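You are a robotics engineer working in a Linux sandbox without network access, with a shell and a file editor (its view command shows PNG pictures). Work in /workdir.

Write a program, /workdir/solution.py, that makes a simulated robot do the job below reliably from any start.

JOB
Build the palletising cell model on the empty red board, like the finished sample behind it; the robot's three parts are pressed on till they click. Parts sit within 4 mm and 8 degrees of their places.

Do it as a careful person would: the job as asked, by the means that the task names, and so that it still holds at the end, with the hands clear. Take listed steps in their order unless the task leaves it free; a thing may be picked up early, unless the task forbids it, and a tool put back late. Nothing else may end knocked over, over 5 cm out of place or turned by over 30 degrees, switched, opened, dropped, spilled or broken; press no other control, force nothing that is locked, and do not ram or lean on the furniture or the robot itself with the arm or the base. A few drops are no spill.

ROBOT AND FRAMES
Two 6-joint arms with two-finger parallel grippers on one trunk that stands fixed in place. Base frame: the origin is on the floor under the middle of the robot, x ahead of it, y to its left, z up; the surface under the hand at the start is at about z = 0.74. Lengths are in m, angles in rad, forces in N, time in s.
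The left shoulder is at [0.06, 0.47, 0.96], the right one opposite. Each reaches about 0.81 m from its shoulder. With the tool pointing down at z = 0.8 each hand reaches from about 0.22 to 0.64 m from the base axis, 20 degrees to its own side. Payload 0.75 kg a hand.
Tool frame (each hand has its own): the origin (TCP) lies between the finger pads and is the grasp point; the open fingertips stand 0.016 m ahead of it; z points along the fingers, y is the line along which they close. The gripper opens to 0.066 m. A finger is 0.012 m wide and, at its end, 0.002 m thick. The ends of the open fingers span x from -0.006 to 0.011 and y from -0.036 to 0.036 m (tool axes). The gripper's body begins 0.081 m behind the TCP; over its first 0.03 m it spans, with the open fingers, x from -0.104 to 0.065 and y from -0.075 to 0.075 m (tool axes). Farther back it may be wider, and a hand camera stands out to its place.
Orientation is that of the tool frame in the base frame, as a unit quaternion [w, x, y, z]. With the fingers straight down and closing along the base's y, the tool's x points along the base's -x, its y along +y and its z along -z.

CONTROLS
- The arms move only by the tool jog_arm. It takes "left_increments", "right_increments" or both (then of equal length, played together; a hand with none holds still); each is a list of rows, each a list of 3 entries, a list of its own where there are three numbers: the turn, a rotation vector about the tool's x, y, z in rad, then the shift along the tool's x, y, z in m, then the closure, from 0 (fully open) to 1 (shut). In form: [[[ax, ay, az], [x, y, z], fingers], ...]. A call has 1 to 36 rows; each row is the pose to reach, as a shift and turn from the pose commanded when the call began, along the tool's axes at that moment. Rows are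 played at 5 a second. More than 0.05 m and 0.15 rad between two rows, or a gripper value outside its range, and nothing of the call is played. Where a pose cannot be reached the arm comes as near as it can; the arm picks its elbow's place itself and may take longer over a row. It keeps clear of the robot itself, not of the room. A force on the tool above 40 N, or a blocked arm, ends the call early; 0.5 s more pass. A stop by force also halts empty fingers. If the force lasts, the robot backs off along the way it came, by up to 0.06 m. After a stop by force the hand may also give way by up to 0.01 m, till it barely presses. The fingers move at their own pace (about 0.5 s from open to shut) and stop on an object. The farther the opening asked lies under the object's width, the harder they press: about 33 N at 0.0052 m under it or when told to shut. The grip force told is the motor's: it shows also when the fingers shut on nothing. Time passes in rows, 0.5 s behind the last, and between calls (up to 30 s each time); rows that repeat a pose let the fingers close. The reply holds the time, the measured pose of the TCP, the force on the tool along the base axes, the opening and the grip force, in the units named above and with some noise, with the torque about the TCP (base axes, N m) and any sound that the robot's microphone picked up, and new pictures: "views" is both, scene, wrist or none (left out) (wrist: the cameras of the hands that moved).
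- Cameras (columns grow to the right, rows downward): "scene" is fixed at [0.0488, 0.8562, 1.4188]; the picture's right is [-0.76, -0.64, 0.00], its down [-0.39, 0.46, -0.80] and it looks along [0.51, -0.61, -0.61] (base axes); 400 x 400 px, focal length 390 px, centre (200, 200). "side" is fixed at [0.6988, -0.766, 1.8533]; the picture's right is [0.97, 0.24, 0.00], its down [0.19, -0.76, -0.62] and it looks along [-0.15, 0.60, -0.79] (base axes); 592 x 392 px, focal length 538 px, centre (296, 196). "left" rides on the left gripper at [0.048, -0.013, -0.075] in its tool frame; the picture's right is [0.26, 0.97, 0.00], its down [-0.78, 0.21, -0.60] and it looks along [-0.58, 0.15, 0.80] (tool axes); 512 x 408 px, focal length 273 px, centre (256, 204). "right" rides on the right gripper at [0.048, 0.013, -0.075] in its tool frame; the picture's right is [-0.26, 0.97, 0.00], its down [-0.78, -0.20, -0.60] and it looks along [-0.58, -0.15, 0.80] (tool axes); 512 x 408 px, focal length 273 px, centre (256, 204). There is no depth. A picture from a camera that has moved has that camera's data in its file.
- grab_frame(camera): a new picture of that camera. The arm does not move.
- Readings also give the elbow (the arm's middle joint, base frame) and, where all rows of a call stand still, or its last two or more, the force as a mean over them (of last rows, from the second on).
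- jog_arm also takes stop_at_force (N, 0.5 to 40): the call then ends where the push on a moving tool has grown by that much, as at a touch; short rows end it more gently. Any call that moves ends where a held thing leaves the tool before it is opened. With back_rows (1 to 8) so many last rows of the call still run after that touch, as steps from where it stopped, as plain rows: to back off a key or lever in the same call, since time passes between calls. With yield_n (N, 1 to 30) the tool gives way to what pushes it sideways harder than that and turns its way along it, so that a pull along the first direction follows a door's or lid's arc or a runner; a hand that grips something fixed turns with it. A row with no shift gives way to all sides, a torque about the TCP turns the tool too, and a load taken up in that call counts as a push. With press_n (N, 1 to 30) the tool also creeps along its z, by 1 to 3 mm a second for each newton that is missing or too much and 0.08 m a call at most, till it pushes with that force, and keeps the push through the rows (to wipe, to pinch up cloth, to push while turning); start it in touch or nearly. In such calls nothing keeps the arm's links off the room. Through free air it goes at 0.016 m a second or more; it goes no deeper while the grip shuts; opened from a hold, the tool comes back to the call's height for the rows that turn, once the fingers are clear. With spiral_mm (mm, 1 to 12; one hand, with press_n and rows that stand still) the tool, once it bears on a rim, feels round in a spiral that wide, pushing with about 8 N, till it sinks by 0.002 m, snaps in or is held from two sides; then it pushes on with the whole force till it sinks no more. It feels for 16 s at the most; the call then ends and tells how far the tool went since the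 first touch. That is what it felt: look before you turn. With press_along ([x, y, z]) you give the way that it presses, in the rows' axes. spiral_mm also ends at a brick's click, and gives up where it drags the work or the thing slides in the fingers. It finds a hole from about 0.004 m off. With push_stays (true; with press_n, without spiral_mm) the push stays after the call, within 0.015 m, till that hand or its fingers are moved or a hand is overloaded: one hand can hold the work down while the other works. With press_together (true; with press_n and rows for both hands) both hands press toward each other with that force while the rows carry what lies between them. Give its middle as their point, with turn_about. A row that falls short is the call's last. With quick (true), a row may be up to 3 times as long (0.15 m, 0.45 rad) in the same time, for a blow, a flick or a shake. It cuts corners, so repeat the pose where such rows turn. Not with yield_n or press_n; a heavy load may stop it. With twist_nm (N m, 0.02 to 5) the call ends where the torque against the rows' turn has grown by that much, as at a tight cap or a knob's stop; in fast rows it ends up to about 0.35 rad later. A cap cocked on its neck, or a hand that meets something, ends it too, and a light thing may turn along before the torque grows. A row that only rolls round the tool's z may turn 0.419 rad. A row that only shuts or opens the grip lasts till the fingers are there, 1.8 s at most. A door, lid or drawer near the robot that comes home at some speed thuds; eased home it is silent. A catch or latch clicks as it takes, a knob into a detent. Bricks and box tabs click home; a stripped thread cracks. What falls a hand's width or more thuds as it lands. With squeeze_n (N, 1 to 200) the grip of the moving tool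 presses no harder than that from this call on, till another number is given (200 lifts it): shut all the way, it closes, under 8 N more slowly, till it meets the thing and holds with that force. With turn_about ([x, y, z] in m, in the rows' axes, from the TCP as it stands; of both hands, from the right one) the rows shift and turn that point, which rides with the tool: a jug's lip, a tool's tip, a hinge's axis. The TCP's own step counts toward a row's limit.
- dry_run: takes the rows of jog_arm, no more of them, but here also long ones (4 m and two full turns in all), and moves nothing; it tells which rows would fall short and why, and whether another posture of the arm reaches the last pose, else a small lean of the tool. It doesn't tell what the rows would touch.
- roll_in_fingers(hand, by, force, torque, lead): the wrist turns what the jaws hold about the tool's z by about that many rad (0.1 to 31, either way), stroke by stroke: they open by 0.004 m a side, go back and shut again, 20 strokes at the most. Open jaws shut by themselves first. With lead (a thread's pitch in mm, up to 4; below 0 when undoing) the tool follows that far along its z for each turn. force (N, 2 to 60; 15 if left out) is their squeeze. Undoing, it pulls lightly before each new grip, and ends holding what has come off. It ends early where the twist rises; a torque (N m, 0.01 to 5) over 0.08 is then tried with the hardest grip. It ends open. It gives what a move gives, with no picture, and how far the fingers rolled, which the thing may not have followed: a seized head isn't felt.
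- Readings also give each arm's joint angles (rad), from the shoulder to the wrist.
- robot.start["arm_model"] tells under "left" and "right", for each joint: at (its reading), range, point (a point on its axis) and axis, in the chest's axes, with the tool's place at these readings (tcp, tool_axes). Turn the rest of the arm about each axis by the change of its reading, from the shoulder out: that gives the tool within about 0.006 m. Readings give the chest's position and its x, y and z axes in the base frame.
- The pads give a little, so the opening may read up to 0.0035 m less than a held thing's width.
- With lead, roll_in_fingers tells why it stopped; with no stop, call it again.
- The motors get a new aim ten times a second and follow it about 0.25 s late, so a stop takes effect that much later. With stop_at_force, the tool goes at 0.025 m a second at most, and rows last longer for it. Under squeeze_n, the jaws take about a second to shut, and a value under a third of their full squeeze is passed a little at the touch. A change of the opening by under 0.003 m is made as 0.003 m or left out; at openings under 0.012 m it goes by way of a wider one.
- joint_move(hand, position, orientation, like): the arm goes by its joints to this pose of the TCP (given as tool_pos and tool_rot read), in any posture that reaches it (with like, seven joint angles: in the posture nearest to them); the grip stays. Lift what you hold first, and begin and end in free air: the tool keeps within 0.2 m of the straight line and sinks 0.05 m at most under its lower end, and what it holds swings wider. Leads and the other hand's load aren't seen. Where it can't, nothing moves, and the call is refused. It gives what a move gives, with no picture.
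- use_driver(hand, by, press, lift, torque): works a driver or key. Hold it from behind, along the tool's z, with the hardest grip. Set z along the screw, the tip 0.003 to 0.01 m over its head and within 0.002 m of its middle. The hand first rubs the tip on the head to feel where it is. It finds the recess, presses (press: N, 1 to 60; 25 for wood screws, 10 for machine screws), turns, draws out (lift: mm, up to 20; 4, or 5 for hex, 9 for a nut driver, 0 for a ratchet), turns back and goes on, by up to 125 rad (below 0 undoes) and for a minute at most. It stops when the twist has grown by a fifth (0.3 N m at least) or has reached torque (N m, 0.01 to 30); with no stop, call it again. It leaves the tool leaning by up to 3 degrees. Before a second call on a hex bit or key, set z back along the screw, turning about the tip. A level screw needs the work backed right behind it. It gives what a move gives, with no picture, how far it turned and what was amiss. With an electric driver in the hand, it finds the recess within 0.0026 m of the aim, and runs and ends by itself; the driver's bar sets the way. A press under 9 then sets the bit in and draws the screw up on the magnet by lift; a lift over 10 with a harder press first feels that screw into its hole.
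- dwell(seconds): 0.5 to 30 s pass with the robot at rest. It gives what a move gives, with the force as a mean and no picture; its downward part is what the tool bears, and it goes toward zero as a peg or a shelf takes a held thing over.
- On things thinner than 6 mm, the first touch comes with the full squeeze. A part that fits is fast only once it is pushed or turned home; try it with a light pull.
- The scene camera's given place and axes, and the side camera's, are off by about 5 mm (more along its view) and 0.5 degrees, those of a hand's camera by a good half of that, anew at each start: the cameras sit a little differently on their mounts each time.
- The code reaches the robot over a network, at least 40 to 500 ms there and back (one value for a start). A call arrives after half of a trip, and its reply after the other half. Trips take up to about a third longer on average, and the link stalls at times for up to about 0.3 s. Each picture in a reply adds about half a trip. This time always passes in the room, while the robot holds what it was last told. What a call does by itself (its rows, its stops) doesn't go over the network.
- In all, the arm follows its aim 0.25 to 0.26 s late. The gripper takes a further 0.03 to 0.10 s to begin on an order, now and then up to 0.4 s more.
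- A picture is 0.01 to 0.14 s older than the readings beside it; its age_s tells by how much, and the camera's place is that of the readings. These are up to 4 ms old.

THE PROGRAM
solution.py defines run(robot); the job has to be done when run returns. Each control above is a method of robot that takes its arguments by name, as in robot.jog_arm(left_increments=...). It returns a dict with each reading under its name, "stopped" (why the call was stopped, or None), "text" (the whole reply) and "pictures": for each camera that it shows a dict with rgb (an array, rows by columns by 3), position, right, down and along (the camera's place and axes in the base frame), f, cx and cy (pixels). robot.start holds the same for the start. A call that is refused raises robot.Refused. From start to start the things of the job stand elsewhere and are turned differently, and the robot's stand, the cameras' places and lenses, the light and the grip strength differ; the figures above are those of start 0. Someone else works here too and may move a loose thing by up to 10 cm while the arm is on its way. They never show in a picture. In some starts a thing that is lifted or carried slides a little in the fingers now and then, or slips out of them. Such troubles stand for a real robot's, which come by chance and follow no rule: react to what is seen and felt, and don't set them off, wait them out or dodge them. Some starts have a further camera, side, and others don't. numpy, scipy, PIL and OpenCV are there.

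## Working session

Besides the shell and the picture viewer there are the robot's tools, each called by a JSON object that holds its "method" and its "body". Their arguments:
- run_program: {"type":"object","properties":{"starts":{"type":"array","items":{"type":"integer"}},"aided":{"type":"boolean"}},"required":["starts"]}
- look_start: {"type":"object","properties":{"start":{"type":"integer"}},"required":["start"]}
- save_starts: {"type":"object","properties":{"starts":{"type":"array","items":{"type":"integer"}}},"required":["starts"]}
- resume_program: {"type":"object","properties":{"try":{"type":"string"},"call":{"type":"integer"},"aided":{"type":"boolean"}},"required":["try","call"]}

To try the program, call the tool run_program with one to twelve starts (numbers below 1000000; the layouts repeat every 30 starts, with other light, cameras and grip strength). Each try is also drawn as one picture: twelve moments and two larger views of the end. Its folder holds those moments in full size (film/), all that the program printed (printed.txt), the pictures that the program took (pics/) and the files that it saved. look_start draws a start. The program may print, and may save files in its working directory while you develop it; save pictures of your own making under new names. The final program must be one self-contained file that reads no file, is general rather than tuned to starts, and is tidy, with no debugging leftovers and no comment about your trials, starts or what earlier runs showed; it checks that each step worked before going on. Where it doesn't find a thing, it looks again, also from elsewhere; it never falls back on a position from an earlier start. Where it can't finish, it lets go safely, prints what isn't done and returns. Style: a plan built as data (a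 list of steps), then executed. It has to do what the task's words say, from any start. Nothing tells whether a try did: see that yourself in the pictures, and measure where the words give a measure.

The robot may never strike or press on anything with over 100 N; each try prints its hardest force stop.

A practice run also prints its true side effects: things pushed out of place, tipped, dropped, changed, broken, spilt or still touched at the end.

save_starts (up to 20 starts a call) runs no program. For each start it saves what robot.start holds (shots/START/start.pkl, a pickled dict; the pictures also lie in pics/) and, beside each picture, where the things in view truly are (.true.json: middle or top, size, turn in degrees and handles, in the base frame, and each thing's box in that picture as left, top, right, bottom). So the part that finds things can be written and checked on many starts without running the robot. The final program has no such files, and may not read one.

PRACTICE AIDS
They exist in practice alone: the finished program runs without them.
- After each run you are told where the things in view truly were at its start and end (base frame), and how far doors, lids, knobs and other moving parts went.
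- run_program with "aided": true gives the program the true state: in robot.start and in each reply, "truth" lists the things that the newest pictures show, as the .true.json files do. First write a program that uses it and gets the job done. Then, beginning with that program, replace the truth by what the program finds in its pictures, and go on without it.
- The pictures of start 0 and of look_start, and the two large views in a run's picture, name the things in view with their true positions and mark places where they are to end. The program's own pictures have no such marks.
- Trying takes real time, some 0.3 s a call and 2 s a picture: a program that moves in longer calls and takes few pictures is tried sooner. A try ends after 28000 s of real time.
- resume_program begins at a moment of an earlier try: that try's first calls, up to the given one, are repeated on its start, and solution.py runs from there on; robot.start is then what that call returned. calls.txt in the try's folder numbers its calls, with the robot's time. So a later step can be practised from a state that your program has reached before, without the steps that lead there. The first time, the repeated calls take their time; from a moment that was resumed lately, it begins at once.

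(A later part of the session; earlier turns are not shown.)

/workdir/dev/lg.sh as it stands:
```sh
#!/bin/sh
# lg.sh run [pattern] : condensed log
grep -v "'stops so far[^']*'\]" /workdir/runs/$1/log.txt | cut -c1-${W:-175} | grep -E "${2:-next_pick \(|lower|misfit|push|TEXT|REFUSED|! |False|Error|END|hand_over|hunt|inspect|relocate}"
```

```bash
cd /workdir; cat src/h_kinds.py src/l_mover.py
```

```text
# ---------------------------------------------------------------- how each kind of part is held and where it goes

FINGER_ROOM = 0.014
BODY = Shape(HAND_BODY)
FINGERTIP = np.array([(8.76, 0, 15.55), (-1.18, 0, 15.55)]) * MM


def pinch(centre, closing, width, cost=0.0, floor=None):
    """Where the pads may hold a part (mm), and how poor a hold that is.

    A floor (its normal, and how far beyond the centre it lies) keeps the fingertips from going farther.
    """
    return np.array(centre) * MM, unit(np.array(closing, float)), width * MM, cost, floor


class Kind:
    """A kind of thing: its shape, the turns that leave it the same, how it rests and how it is held."""

    def __init__(self, name, pieces, paint, spins=1, pinches=(), lying=(), look_alikes=1, found=1, steady=1):
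        """It rests upright or on the sides in lying; so many of these rests it is found in, and so many are steady."""
        self.name, self.paint, self.pinches = name, PAINT[paint], pinches
        self.pieces, self.shape = pieces, Shape(pieces)
        self.spins = np.array([at(yaw=360 * i / spins) for i in range(spins)])
        self.look_alikes = [at(yaw=360 * i / look_alikes) for i in range(look_alikes)]
        self.round = spins > 4
        volumes = [ConvexHull(piece).volume for piece in self.shape.pieces]
        self.mass = np.average([piece.mean(0) for piece in self.shape.pieces], 0, volumes)
        self.rests = [self.rest_on(np.array(down, float)) for down in (-Z, *lying)]
        self.first_rests, self.steady = self.rests[:found], self.rests[:steady]
        self.stands = steady > 0 and norm(self.mass[:2]) < 0.01

    def rest_on(self, down):
        """The pose in which it lies on level ground, on the face of its hull nearest to that side."""
        faces = ConvexHull(self.shape.corners).equations
        faces = faces[faces[:, :3] @ down > math.cos(20 * DEG)]
        face = faces[np.argmax(faces[:, :3] @ self.mass + faces[:, 3] + 0.02 * faces[:, :3] @ down)]
        return pose(turn_onto(face[:3], -Z), (0, 0, -face[3]))

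    def skin(self):
        return self.shape.skin(0.004)

    def load(self):
        return self.shape.skin(0.008)

    def span(self, tool, width):
        """How wide the part is within the sweep of fingers that open for that width (inf: the hand itself is in the way)."""
        skin = apply(inv(tool), self.skin)
        x, wide, behind = skin[:, 0], np.abs(skin[:, 1]), FINGERTIP[0, 2] - skin[:, 2]
        swept = ((behind > 0) & (x < 0.009 + 0.2 * behind) & (x > -0.001 - 0.35 * behind)
                 & (wide < width / 2 + 0.012 + 0.35 * behind))
        return 2 * wide[swept].max(initial=0) if BODY.distance(skin, 0.01).min() > 0.008 else np.inf

    def grasps(self):
        """Tool poses in the part's frame at which nothing but the pads touches it, with their widths and costs."""
        found = []
        for centre, closing, width, cost, floor in self.pinches:
            down = -X if abs(closing[2]) > 0.9 else unit(closing * closing[2] - Z)
            for y, angle in itertools.product((closing, -closing)[:1 if self.round else 2], range(0, 360, 10)):
                z = rot(y * angle * DEG) @ down
                R = np.array([np.cross(y, z), y, z]).T
                tool = pose(R, centre - R @ PAD)
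                if floor:
                    inward = floor[0] * np.sign(floor[0] @ z)
                    if inward @ z < 0.6:
                        continue
                    tool = shifted(tool, z * (floor[1] * MM - ((apply(tool, FINGERTIP) - centre) @ inward).max()) / (inward @ z))
                if self.span(tool, width) < width + 0.0018:
                    found.append((tool, width, cost))
        return found


def spokes(z, width, cost=0.0):
    return [pinch((0, 0, z), rot_z(a * DEG)[:, 0], width, cost) for a in range(0, 180, 15)]


BEAM = (0.982, 0, 0.191)
KINDS = {kind.name: kind for kind in (
    Kind("board", BOARD, "red"),
    Kind("fence rack", FENCE_RACK, "slate", 2),
    Kind("rod rack", ROD_RACK, "slate", 2),
    Kind("wheel", WHEEL, "cheese", 24, [pinch((0, 0, 13), Y, 41), pinch((0, 0, 16), Y, 41, 0.5),
                                        pinch((8, 0, 12), Z, 24, 1.5), pinch((0, 0, 17), Y, 40.5, 1.5, (X, 0)),
                                        pinch((0, 0, 19), Y, 39, 2.5, (X, -6))], [X]),
    Kind("post", POST, "black", 24, [pinch((0, 0, z), Y, 10, cost) for z, cost in (
        (95, 0.5), (88, 0.15), (70, 0), (50, 0), (30, 0.3), (12, 0.5))]
         + [pinch((0, 0, z), Y, 10, 1.5, (X, 3.2)) for z in (82, 55, 25)], [X], steady=0),
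    Kind("beacon", BEACON, "white", 24, [pinch((0, 0, 90), Y, 15), pinch((0, 0, 78), Y, 15)] + [
        pinch((0, 0, z), Y, 12.2, 0.3) for z in (50, 32, 14)]
         + [pinch((0, 0, 82), Y, 15, 1.5, (X, 5)), pinch((0, 0, 45), Y, 12.2, 1.5, (X, 4.5))], [X], steady=0),
    Kind("pallet", PALLET, "black", 2, [pinch((0, y, z), X, 56, abs(y) / 60 + (z - 12) / 8)
                                        for y in (0, -20, 20, -38, 38) for z in (12, 15)]
         + [pinch((x, y, 7.8), Z, 16, 1.5) for x, y in ((18, 0), (0, 38))], [X, Y]),
    Kind("fence", FENCE, "yellow", 2, [pinch((x, 0, z), Y, 9, cost) for x, z, cost in (
        (0, 75, 0), (-18, 75, 0.1), (18, 75, 0.1), (-34, 75, 0.2), (34, 75, 0.2), (-35, 55, 0.4), (35, 55, 0.4),
        (-35, 32, 0.5), (35, 32, 0.5), (-33, 9, 0.5), (33, 9, 0.5), (0, 8, 0.5))]
         + [pinch((35.6, 0, z), X, 6.8, 2.5, (Y, -1)) for z in (41, 59)] + [pinch((0, 0, 77), Z, 9.9, 3, (Y, -1))], [Y], steady=0),
    Kind("cabinet", CABINET, "grey", 1, [pinch((x, 0, z), Y, 32, abs(x) / 60) for x in (0, -14, 14) for z in (72, 45, 16)]
         + [pinch((0, 0, z), X, 50, 0.2) for z in (72, 45, 16)], [X, -X, Y, -Y, Z], 2, steady=5),
    Kind("base", BASE, "black", 1, spokes(27, 39.6) + [
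        pinch((0, 0, 43), axis, 16, 0.8) for axis in (X, Y)] + [
        pinch((0, 0, 9), axis, 46, 1.0) for axis in (X, Y)], [X, -X, Y, -Y], 4),
    Kind("upper arm", UPPER_ARM, "cream", 1, [
        pinch((0, 0, 40), Y, 34, 0.2), pinch((-2, 0, 66), Y, 19.6), pinch((-4, 0, 82), Y, 19.6, 0.1),
        pinch((-6, 0, 93), Y, 19.6, 0.3), pinch((-2.7, 0, 65), BEAM, 22.6, 0.2), pinch((-5.6, 0, 80), BEAM, 22.6, 0.2),
        pinch((-7.9, 0, 92), BEAM, 22.6, 0.4),
        pinch((0, 0, 6), Y, 31, 0.6)] + spokes(18.3, 38.2, 0.5)[::2], [Y, -Y, X, -X], found=3, steady=3),
    Kind("forearm", FOREARM, "cream", 1, [
        pinch((0, 0, 30.3), Y, 28.8), pinch((0, 0, 7), Y, 23.2, 0.6)] + [
        pinch((x, 0, 40.5), Y, 15.4, x / 100) for x in (48, 70, 95)] + [
        pinch((x, 0, z), (-0.03, 0, 1), width, x / 100) for x, z, width in ((48, 40.2, 15.4), (70, 40.8, 14.4), (95, 41.5, 13.3))],
        [Y, -Y, Z], found=3, steady=3),
)}

Step = namedtuple("Step", "name kind seat depth after clicks aside", defaults=((), False, (0, 0, 0)))
BASE_HEIGHT, UPPER_ARM_HEIGHT = 36.0, 102.0
UPPER_ARM_SEAT = at(*BASE_SEAT, DECK + BASE_HEIGHT)
PLAN = (
    [Step(f"magazine wheel {i + 1}", "wheel", at(*MAGAZINE, DECK + 14 + 24 * i), 0.0, (f"magazine wheel {i}",)[:i])
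       for i in range(3)]
    + [Step(f"post {i + 1}", "post", at(*seat, DECK), 0.014, ("magazine wheel 3",), aside=(*(seat - MAGAZINE) * 0.3 * MM, 0))
       for i, seat in enumerate(POST_SEATS)]
    + [Step("pallet", "pallet", at(*PALLET_SEAT, DECK), 0.005)]
    + [Step(f"pallet wheel {i + 1}", "wheel", at(*PALLET_SEAT, DECK + 16) @ at(y=y), 0.0, ("pallet",))
       for i, y in enumerate((24, -24))]
    + [Step("base", "base", at(*BASE_SEAT, DECK), 0.010, clicks=True)]
    + [Step("beacon", "beacon", at(*BEACON_SEAT, DECK), 0.014),
       Step("cabinet", "cabinet", at(*CABINET_SEAT, DECK), 0.010)]
    + [Step(f"fence {i + 1}", "fence", at(x, y, DECK, yaw), 0.010) for i, (x, y, yaw) in enumerate(FENCE_SEATS)]
    + [Step("upper arm", "upper arm", UPPER_ARM_SEAT, 0.012, ("base",), True),
       Step("forearm", "forearm", UPPER_ARM_SEAT @ at(-9.8, 0, UPPER_ARM_HEIGHT), 0.012, ("upper arm",), True)])
KINDS["sample"] = Kind("sample", moved(BOARD[:2] + PLINTH + [
    piece for step in PLAN for piece in moved(KINDS[step.kind].pieces, step.seat)], at(z=PLINTH_HEIGHT)), "red")
RACKS = {"fence rack": [("fence", slot) for slot in FENCE_RACK_SLOTS],
         "rod rack": list(zip(("post", "post", "post", "beacon"), ROD_RACK_SLOTS))}
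LOOSE = ["board", "sample", *RACKS, *["wheel"] * 5, "forearm", "upper arm", "cabinet", "pallet", "base"]


# ---------------------------------------------------------------- getting about

PARK = np.array([0, -0.3, 1.7, 0, 1.6, 0])


@functools.lru_cache(maxsize=None)
def outlooks():
    """Camera poses round a point that show it in the part of the picture which the fingers leave free."""
    sights = [rot_z(bearing * DEG) @ rot_y((90 + dip) * DEG) for bearing in range(0, 360, 20) for dip in range(20, 90, 15)]
    return np.array([[pose(R @ rot_z(roll * DEG) @ rot(-17 * DEG * X), -distance * R[:, 2]) for roll in range(0, 360, 30)]
                     for R in sights for distance in (0.15, 0.2, 0.26, 0.33, 0.42)])


class Mover:
    """Moves one arm about without touching anything, as things stand when it is made."""

    def __init__(self, world, arm, blind=False):
        self.world, self.arm, self.other = world, arm, world.other(arm)
        self.relief = world.relief(more=[UNSEEN] * blind)
        self.carried = world.carried(arm)
        self.few = thinned(self.carried, 0.02)
        self.other_balls = self.balls(self.other, self.other.pose, thinned(world.carried(self.other), 0.02))

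    @staticmethod
    def balls(arm, tools, points):
        centres, radii = arm_balls(arm.side, tools)
        return np.concatenate([centres, apply_all(tools, points)], -2), np.r_[radii, [0.006] * len(points)]

    def apart(self, tools):
        return balls_apart(self.balls(self.arm, tools, self.few), self.other_balls)

    def crowding(self, tools):
        apart = self.apart(tools)
        return self.relief.crowding(self.arm.side, tools, self.carried) + sum(w * (apart < m + 0.005) for m, w in MARGINS)

    def tools_along(self, stops):
        return np.array([self.arm.calibration.tool(q) for a, b in zip(stops, stops[1:]) for q in [a, *joint_line(a, b, 0.05)]])

    def above(self, q, least=0.0):
        """The joint readings at which the hand is clear, as little as may be above where it is at q."""
        calibration, options = self.arm.calibration, []
        T = calibration.tool(q)
        for height in np.arange(0, 0.2, 0.015):
            q = calibration.joints(shifted(T, height * Z), q)
            if height >= least:
                options.append((self.relief.crowding(self.arm.side, shifted(calibration.tool(q), -0.005 * Z), self.carried), height, q))
                if options[-1][0] == 0:
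                    break
        return min(options, key=lambda option: option[:2])[2]

    def rise(self):
        q = self.above(self.arm.q)
        if np.abs(q - self.arm.q).max() > 0.015:
            self.arm.glide(self.arm.calibration.tool(q), 0.02)

    def way_to(self, goal):
        """Joint readings to pass on the way; they are bent away from the straight line till it is clear."""
        start, random = self.arm.q, np.random.default_rng(0)
        ends = self.crowding(self.tools_along([start, start]))[0] + self.crowding(self.tools_along([goal, goal]))[0]

        def rate(stops):
            crowding = self.crowding(self.tools_along([start, *stops, goal]))
            return crowding.sum() + 0.02 * len(crowding), crowding.sum() <= 2 * ends + 2, crowding.max(), stops

        best = rate([])
        for attempt in range(200):
            if best[1]:
                break
            stops = best[3] if len(best[3]) and attempt % 3 else start + np.outer(np.sort(random.random(2)) ** [2, 0.5], goal - start)
            change = random.normal(size=(2, 6)) * [0.2, 0.2, 0.25, 0.2, 0.3, 0.4] - [0, 0.25, 0, 0, 0, 0]
            stops = np.clip(stops + change * random.random((2, 1)) * (0.5 + attempt / 100), JOINT_LOW + 0.3, JOINT_HIGH - 0.05)
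            best = min(best, rate(stops), key=lambda option: option[0])
        if best[2] >= 100 > ends:
            raise Trouble("there is no free way for the arm")
        return [*best[3], goal]

    def make_room(self, *stops):
        """Sends the other hand home if it is idle and near this one's way."""
        if (not self.world.riders(self.other) and np.abs(self.other.q - PARK).max() > 0.1
                and self.apart(self.tools_along([self.arm.q, *stops])).min() < 0.06):
            Mover(self.world, self.other).travel(PARK, False)
            self.__init__(self.world, self.arm)

    def travel(self, goal, first_right=True):
        self.rise()
        if first_right:
            self.make_room(goal)
        for q in self.way_to(goal):
            self.arm.swing(q)
        for thing in self.world.riders(self.arm):
            thing.disturb(0.7 * DEG, 0.5 * MM)

    def joints(self, tool):
        cost, q = posture_costs(self.arm, tool, True)
        if cost == np.inf:
            raise Trouble("that is out of the arm's reach")
        return self.arm.calibration.joints(tool, q)

    def approach(self, tool, least):
        """Goes to a clear place straight above that pose of the tool."""
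        q = self.joints(tool)
        high = self.above(q, least)
        self.make_room(high, q)
        self.travel(high)

    def hidden(self, points, eyes, but):
        """The share of the points that something hides from each eye."""
        scene = self.world.scene(but) + [(shape, self.other.pose) for shape in (BODY, fingers(round(self.other.width / MM)))]
        centres, radii = (values[-6:] for values in arm_balls(self.other.side, self.other.pose))
        shares = []
        for point in points:
            rays, to = eyes - point, centres - point
            along = np.clip(rays @ to.T / (rays ** 2).sum(1, keepdims=True), 0, 1)
            blocked = (np.linalg.norm(along[..., None] * rays[:, None] - to, axis=2) < radii).any(1)
            for shape, T in scene:
                blocked |= shape.cast(apply(inv(T), point), rays @ T[:3, :3])[0] < 1
            shares.append(blocked)
        return np.mean(shares, 0)

    def outlook(self, points, but=(), earlier=(), distance=0.15, dip=35 * DEG, across=0 * Z):
        """The cost and joint readings of the best view of the points, from a new side and across a given direction."""
        centre, cameras = points.mean(0), outlooks().copy()
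        offsets = cameras[:, 0, :3, 3].copy()
        cameras[..., :3, 3] += centre
        tools = cameras @ inv(self.world.cameras[self.arm].local)
        costs, q = posture_costs(self.arm, tools, True)
        view_costs = (8 * np.abs(np.linalg.norm(offsets, axis=1) - distance) + 4 * self.hidden(points, centre + offsets, but)
                      + (np.arcsin(unit(offsets)[:, 2]) - dip) ** 2 + 2 * (unit(offsets) @ across) ** 2
                      + sum(2 * np.maximum(unit(offsets) @ unit(eye - centre), 0) ** 4 for eye in earlier))
        costs = (0.5 * costs + view_costs[:, None] + 0.08 * np.abs(q - self.arm.q).sum(-1)).ravel()
        order = np.argsort(costs)[:np.isfinite(costs).sum()]
        for batch in np.array_split(order, len(order) // 40 + 1):
            poses = tools.reshape(-1, 4, 4)[batch]
            clear = (self.crowding(poses) == 0) & (self.apart(poses) > 0.04)
            if clear.any():
                return costs[batch[clear][0]], q.reshape(-1, 6)[batch[clear][0]]
        return np.inf, None
```

```bash
cd /workdir; grep -n "" /dev/null; W=190 sh dev/lg.sh 026_start98 "next_pick \(|lower|holds|take w|TEXT|REFUSED|! |Error|END|hand_over|hunt|inspect|relocate|audit|search" | grep -n -i -E "wheel|! |audit|hunt" | head -80
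```

```text
5:[26 56s c12 w93] search wheel True [0.66, 0.51, 0.62, 0.66, 0.64, 0.53, 0.68] wheel@[702.5 326.1 752.3] 8
6:[26 56s c12 w96] search wheel True [0.65, 0.54, 0.62, 0.68, 0.66, 0.58, 0.62, 0.61] wheel@[314.5 302.2 752.3] 8
7:[26 56s c12 w99] search wheel True [0.67, 0.51, 0.62, 0.64, 0.57, 0.62, 0.62, 0.57] wheel@[614.6 144.8 752.1] 8
8:[26 56s c13 w101] search wheel True [0.54, 0.62, 0.61, 0.57, 0.59, 0.64] wheel@[342.7 470.  752.3] 8
9:[26 56s c13 w102] search wheel True [0.62, 0.62, 0.55] wheel@[319.1 383.1 752.3] 8
15:[26 56s c19 w139] > hunt
16:[26 56s c24 w156] < next_pick ('magazine wheel 1', 'wheel@[343.7 469.9 752.3]', np.float64(0.1), 'Put')
18:[47 120s c26 w207]  lower wheel sunk -1.1/0 doubt 0.49 from [0.5 0.1 5.1] to [0.1 0.3 1.1] turn [ 0.  -0.1 -0. ] tilt 10
19:[50 124s c26 w211]  holds wheel True [-0.1  0.5 -0.3  0.8  0.6  0. ]
20:[55 132s c27 w217] holds wheel True [-0.3  0.5 -0.3  0.7  0.7  0. ]
21:[55 132s c27 w217] < next_pick ('magazine wheel 2', 'wheel@[319.4 303.4 752.3]', np.float64(0.1), 'Put')
23:[78 175s c30 w255]  lower wheel sunk -1.9/0 doubt 0.44 from [-0.1  0.6  4.6] to [ 0.1 -0.4  1.9] turn [-0.1 -0.1  0.1] tilt 10
24:[81 178s c30 w258]  holds wheel True [-0.1  0.7 -0.1  0.8  0.   0.2]
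25:[86 186s c31 w264] holds wheel True [-0.2  0.7 -0.2  0.6  0.2  0.1]
26:[86 186s c31 w265] < next_pick ('magazine wheel 3', 'wheel@[318.8 383.2 752.3]', np.float64(0.1), 'Put')
27:[90 196s c32 w271]  > relocate wheel@[318.8 383.2 752.3]
28:[90 196s c32 w271]   search wheel True [0.64] wheel@[267.  377.1 752.3] 23
30:[90 196s c32 w271] ! pick Trouble('the wheel does not lie as it seemed to')
31:[90 196s c32 w271] < next_pick ('magazine wheel 3', 'wheel@[267.  377.1 752.3]', np.float64(0.1), 'Put')
33:[110 233s c34 w306]  lower wheel sunk -1.4/0 doubt 0.43 from [-0.2 -0.2  4.5] to [ 0.2 -0.1  1.4] turn [-0.2  0.1 -0.2] tilt 10
34:[113 236s c35 w310]  holds wheel True [-0.2  0.6 -0.1  0.9 -0.2  0. ]
35:[118 245s c36 w316] holds wheel True [-0.4  0.6 -0.   0.7 -0.2 -0. ]
55:[284 594s c68 w661] < next_pick ('pallet wheel 1', 'wheel@[619.2 150.8 752.1]', np.float64(0.7), 'Put')
57:[311 651s c71 w707]  lower wheel sunk -1.6/0 doubt 0.54 from [-0.3 -0.1  3.6] to [-0.2 -0.   1.6] turn [ 0.   0.  -0.1] tilt 21
58:[314 654s c71 w710]  holds wheel True [-0.5  0.2  0.2 -0.1  0.5  0.2]
59:[319 664s c71 w716] holds wheel True [-0.5  0.3  0.1 -0.   0.5  0. ]
60:[319 664s c71 w716] < next_pick ('pallet wheel 2', 'wheel@[706.9 329.8 752.3]', np.float64(1.4), 'Put')
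62:[350 736s c73 w776]  lower wheel sunk -1.4/0 doubt 0.87 from [0.  0.1 5.2] to [0.  0.6 1.4] turn [ 0.2  0.1 -0.1] tilt 30
63:[353 739s c73 w779]  holds wheel True [-1.3 -0.4 -0.1  0.1  1.2  0.1]
64:[358 748s c74 w785] holds wheel True [-1.1 -0.5 -0.   0.2  1.4 -0.2]
105:[758 1725s c142 w1689] > audit
106:[761 1733s c145 w1696]  holds wheel False [-0.1  1.  75.6  4.2  6.4 -0.1]
110:[763 1742s c146 w1701]  holds wheel True [-0.1  0.4 90.3 -0.3  0.5 -0.2]
111:[763 1742s c146 w1701]  holds wheel True [ -0.6   1.1 135.   -0.1   1.4  -0.3]
117:[772 1762s c148 w1714] > hunt
118:[772 1762s c149 w1714] < next_pick ('magazine wheel 3', 'wheel@[396.5 195.7 830.3]', np.float64(3.7), 'Put')
120:[781 1783s c149 w1726] ! pick Trouble('the fingers did not close on the wheel as they should')
121:[783 1787s c150 w1728] < next_pick ('magazine wheel 3', 'wheel@[396.6 195.8 830.4]', np.float64(4.4), 'Put')
122:[788 1802s c151 w1739]  > relocate wheel@[396.6 195.9 830.5]
123:[788 1802s c151 w1739]   search wheel False []  164
125:[792 1813s c152 w1749]   > relocate wheel@[396.6 196.1 830.5]
126:[792 1813s c152 w1749]    search wheel False []  165
128:[796 1826s c153 w1758]   > relocate wheel@[396.5 196.2 830.5]
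129:[796 1826s c153 w1758]    search wheel False []  166
131:[796 1826s c153 w1758]  ! confirm Trouble('the wheel is not where it was')
132:[796 1826s c153 w1758] ! pick Trouble('the wheel is not where it was')
133:[796 1826s c153 w1758]  > hunt
134:[798 1831s c154 w1762]   search wheel False [0]  167
135:[800 1834s c154 w1765]   search wheel False [0]  168
136:[802 1838s c155 w1768]   search wheel False []  169
137:[808 1859s c155 w1780]   search wheel False [0, 0]  170
138:[810 1864s c156 w1783]   search wheel False [0, 0]  171
139:[814 1872s c157 w1788]   search wheel False []  172
140:[816 1876s c157 w1791]   search wheel False []  173
141:[820 1884s c157 w1795]   search wheel False []  174
142:[822 1889s c158 w1799]   search wheel False []  175
143:[826 1901s c158 w1807]   search wheel False []  176
144:[828 1905s c158 w1810]   search wheel False []  177
145:[830 1912s c159 w1815]   search wheel False [0]  178
146:[832 1916s c159 w1818]   search wheel False []  179
147:[834 1921s c159 w1822]   search wheel False []  180
148:[836 1928s c160 w1827]   search wheel False []  181
149:[838 1933s c160 w1830]   search wheel False []  182
150:[840 1939s c160 w1833]   search wheel False []  183
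151:[842 1944s c160 w1836]   search wheel False []  184
152:[846 1952s c160 w1840]   search wheel False []  185
153:[846 1952s c160 w1840] > audit
157:[858 1990s c166 w1868]  holds wheel True [-0.1  0.4 90.3  0.   0.7 -0.2]
158:[858 1990s c166 w1868]  holds wheel True [ -0.5   1.  134.8   0.1   1.8  -0.3]
164:[868 2013s c169 w1882] > hunt
165:[871 2021s c169 w1886]  search wheel False []  193
166:[871 2021s c169 w1886]  search wheel False []  193
167:[873 2024s c169 w1888]  search wheel False []  194
168:[873 2024s c169 w1888]  search wheel False []  194
169:[875 2031s c170 w1892]  search wheel False []  195
170:[875 2031s c170 w1892]  search wheel False []  195
171:[877 2034s c170 w1895]  search wheel False []  196
172:[877 2034s c170 w1895]  search wheel False []  196
173:[879 2038s c171 w1898]  search wheel False []  197
174:[879 2038s c171 w1898]  search wheel False []  197
```

View /workdir/runs/026_start98/film.png

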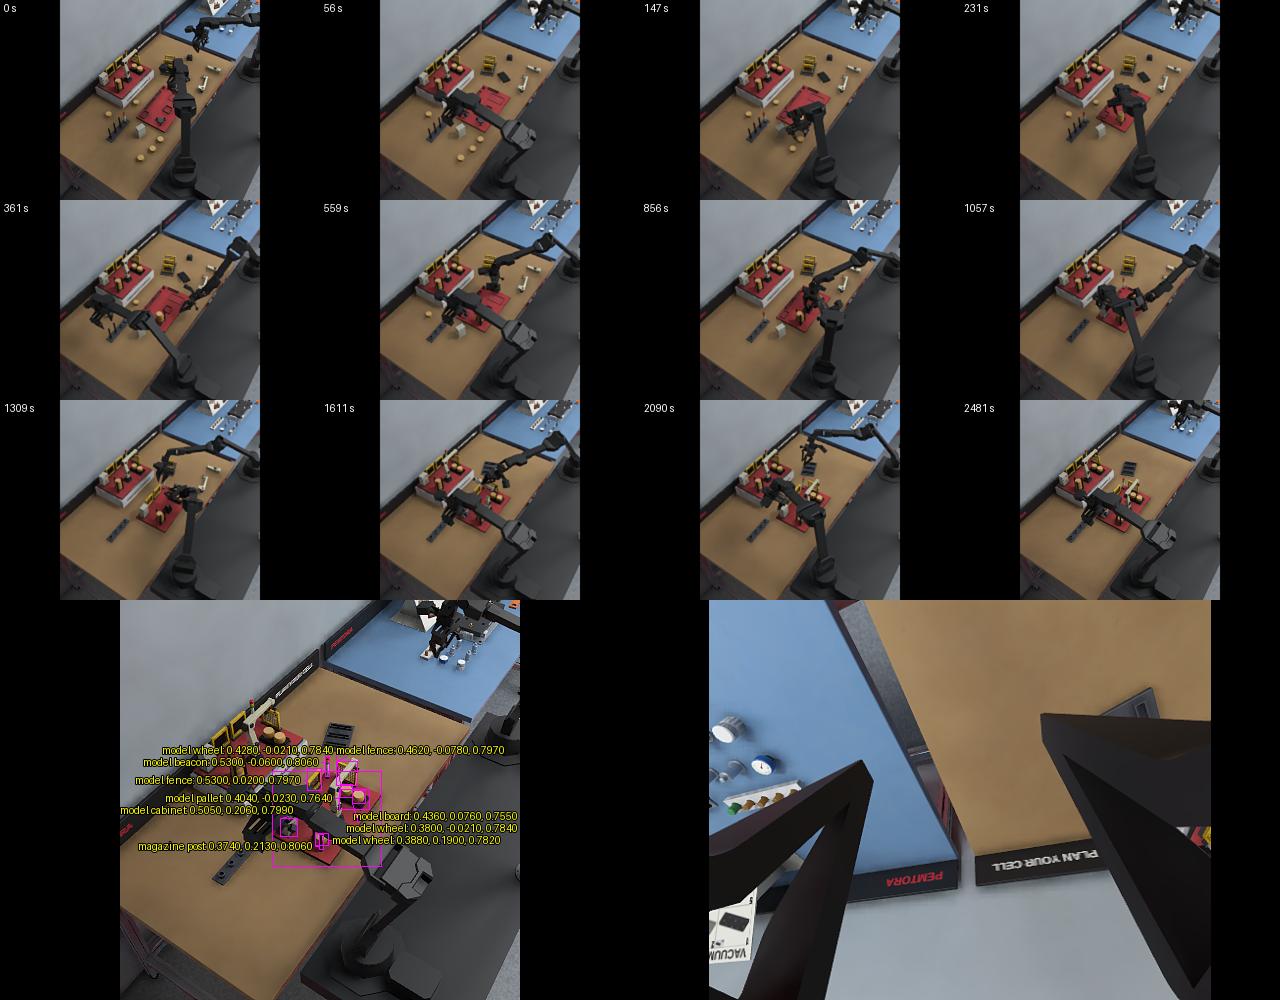

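```bash
cd /workdir; W=200 sh dev/lg.sh 026_start98 "." | awk -F'[[ ]' '$2>=756 && $2<=796' | cut -c1-200 | head -70; cat dev/sheet.py | head -30
```

```text
[758 1725s c142 w1689] > next_pick
[758 1725s c142 w1689] > audit
[761 1733s c144 w1695]  v158 l board True 0.86/0.86 n353 [-0.2  0.2  0.2  0.2 -0.5  0.3] 
[761 1733s c144 w1695]  v158 l wheel True 0.26/0.70 n67 [-0.4  0.1  0.6  3.4  6.4 -0.2] 
[761 1733s c144 w1695]  v158 l post True 0.56 n47 [ 0.2 -0.1  0.  -0.3 -0.3 -0. ] 
[761 1733s c145 w1695]  v158 l post True 0.57 n43 [ 0.7  0.8 -0.   0.3 -0.8  0. ] 
[761 1733s c145 w1696]  v158 l post True 0.94 n25 [ 0.2 -0.1 -0.  -0.  -0.  -0.1] 
[761 1733s c145 w1696]  way v158 cabinet edge [-94.3] col [59.2]
[761 1733s c145 w1696]  v158 l cabinet True 0.92 n178 [ 0.  -0.2 -0.3 -0.3  0.   0.1] [-876.7]
[761 1733s c145 w1696]  holds wheel False [-0.1  1.  75.6  4.2  6.4 -0.1]
[761 1733s c145 w1696]  holds post True [  0.1  -0.1 -30.   -0.3  -0.2  -0. ]
[761 1733s c145 w1696]  holds post True [  0.3   1.  -45.    0.3  -0.7  -0. ]
[761 1733s c145 w1696]  holds post True [  0.1  -0.  -30.   -0.   -0.   -0. ]
[763 1742s c146 w1701]  v159 r board True 0.90 n652 [ 0.   0.2 -0.1 -1.5 -0.4  0.4] 
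[763 1742s c146 w1701]  v159 r wheel True 0.94 n55 [ 0.1 -0.1  0.1 -0.3 -0.  -0.4] 
[763 1742s c146 w1701]  v159 r wheel True 0.98 n82 [ 0.   0.4  0.1 -0.3  0.  -0.2] 
[763 1742s c146 w1701]  v159 r fence True 0.95 n166 [-0.1  0.1 -0.3  0.1 -0.2 -0.1] 
[763 1742s c146 w1701]  v159 r fence True 0.88 n98 [ 0.1 -0.3 -0.  -0.  -0.2 -0.3] 
[763 1742s c146 w1701]  v159 r forearm True 0.82/0.82 n291 [ 0.1 -0.4  0.1 -0.6 -0.6 -0.3] 
[763 1742s c146 w1701]  holds wheel True [-0.1  0.4 90.3 -0.3  0.5 -0.2]
[763 1742s c146 w1701]  holds wheel True [ -0.6   1.1 135.   -0.1   1.4  -0.3]
[768 1754s c147 w1708]  v160 r board True 0.87 n451 [ 0.3 -0.   0.  -0.5 -0.2 -0. ] 
[768 1754s c147 w1708]  v160 r beacon True 0.98 n91 [-0.6  0.4 -0.   0.3  0.4  0.2] 
[768 1754s c147 w1708]  holds beacon True [  -0.8   -0.4 -135.1    0.3    0.4    0.1]
[768 1754s c147 w1708]  holds cabinet True [ 0.  -0.2 -0.2 -0.2  0.1  0. ]
[772 1762s c148 w1713]  v161 l board True 0.69 n892 [ 0.1 -0.2 -0.  -0.1  0.5 -0.1] 
[772 1762s c148 w1714]  v161 l wheel True 0.93 n37 [ 0.1 -0.1  0.1  0.  -0.1 -0.1] 
[772 1762s c148 w1714]  v161 l fence True 0.94 n184 [ 0.2 -0.2 -0.  -0.   0.2 -0.4] 
[772 1762s c148 w1714]  holds fence True [ 0.2 -0.2 -0.   0.   0.2 -0.2]
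[772 1762s c148 w1714]  holds fence True [-0.1  0.2 -0.3  0.1 -0.2 -0. ]
[772 1762s c148 w1714]  holds fence True [ -0.4  -0.2 180.   -0.   -0.3  -0.2]
[772 1762s c148 w1714] > hunt
[772 1762s c148 w1714] > next_pick
[772 1762s c149 w1714] < next_pick ('magazine wheel 3', 'wheel@[396.5 195.7 830.3]', np.float64(3.7), 'Put')
[772 1762s c149 w1714] > pick wheel@[396.5 195.7 830.3] left pad[ 8.9  2.4 28. ] z[-0.6 -0.2 -0.8] w40 c2.3
[774 1769s c149 w1717]  v162 l board True 0.93 n413 [-0.2  0.3  0.  -0.  -0.1  0.5] 
[774 1769s c149 w1718]  v162 l wheel True 0.82 n64 [ 0.  -0.   0.3  0.   0.2  0. ] 
[777 1774s c149 w1720]  v163 l board True 0.91 n419 [-0.   0.1 -0.  -0.2  0.  -0.1] 
[777 1774s c149 w1720]  v163 l wheel True 0.89 n92 [-0.  -0.1 -0.  -0.  -0.1  0.2] 
[779 1779s c149 w1722]  TEXT jog_arm ['heard: thud, thud']
[781 1783s c149 w1726] ! pick Trouble('the fingers did not close on the wheel as they should')
[781 1783s c149 w1726] > recover
[783 1787s c149 w1728] > next_pick
[783 1787s c150 w1728] < next_pick ('magazine wheel 3', 'wheel@[396.6 195.8 830.4]', np.float64(4.4), 'Put')
[783 1787s c150 w1728] > pick wheel@[396.6 195.8 830.4] left pad[-6.6  6.6 28. ] z[ 0.5 -0.5 -0.8] w40 c2.9
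[788 1802s c150 w1738]  v164 l board True 0.89 n599 [ 0.2  0.  -0.1 -0.5  0.7  0.3] 
[788 1802s c151 w1739]  v164 l wheel False 0.28/0.31 n60 [0. 0. 0. 0. 0. 0.] 
[788 1802s c151 w1739]  > relocate wheel@[396.6 195.9 830.5]
[788 1802s c151 w1739]   search wheel False []  164
[788 1802s c151 w1739]  < relocate False
[788 1802s c151 w1739]  > confirm wheel@[396.6 195.9 830.5]
[792 1813s c151 w1746]   v165 r board True 0.78 n553 [ 0.1 -0.1  0.1 -0.2  1.4  0.1] 
[792 1813s c151 w1746]   v165 r rod rack True 0.89 n116 [-0.1  0.1  0.  -0.3 -0.1 -0.6] 
[792 1813s c152 w1749]   v165 r wheel False 0.12/0.46 n29 [0. 0. 0. 0. 0. 0.] 
[792 1813s c152 w1749]   > relocate wheel@[396.6 196.1 830.5]
[792 1813s c152 w1749]    search wheel False []  165
[792 1813s c152 w1749]   < relocate False
[796 1826s c152 w1757]   v166 r board True 0.81 n476 [ 0.  -0.1  0.  -1.   1.5 -0.3] 
[796 1826s c153 w1758]   v166 r wheel False 0.28/0.40 n23 [0. 0. 0. 0. 0. 0.] 
[796 1826s c153 w1758]   > relocate wheel@[396.5 196.2 830.5]
[796 1826s c153 w1758]    search wheel False []  166
[796 1826s c153 w1758]   < relocate False
[796 1826s c153 w1758]  ! confirm Trouble('the wheel is not where it was')
[796 1826s c153 w1758] ! pick Trouble('the wheel is not where it was')
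[796 1826s c153 w1758] > recover
[796 1826s c153 w1758]  > hunt
import sys,cv2,numpy as np
run=sys.argv[1];ims=[]
for a in sys.argv[2:]:
    n,*c=a.split(':');im=cv2.imread(f'/workdir/runs/{run}/v{int(n):03d}.jpg')
    if im is None:continue
    if c:x,y,r=map(int,c[0].split(','));im=cv2.copyMakeBorder(im,r,r,r,r,0)[y:y+2*r,x:x+2*r]
    ims.append(im)
k=2 if len(ims) in(2,4) else 3 if len(ims)>1 else 1;W=min(1000,1950//k);H=W*4//5
ims=[cv2.resize(i,(int(H*i.shape[1]/i.shape[0]),H),interpolation=cv2.INTER_AREA) for i in ims];ims=[cv2.copyMakeBorder(i,0,0,0,max(0,W-i.shape[1]),0)[:,:W] for i in ims]
while len(ims)%k:ims.append(ims[0]*0)
cv2.imwrite('/workdir/view/a.png',np.vstack([np.hstack(ims[i:i+k]) for i in range(0,len(ims),k)]))
```

```bash
cd /workdir; python dev/sheet.py 026_start98 158 162 163 164
```

```text
(no output)
```

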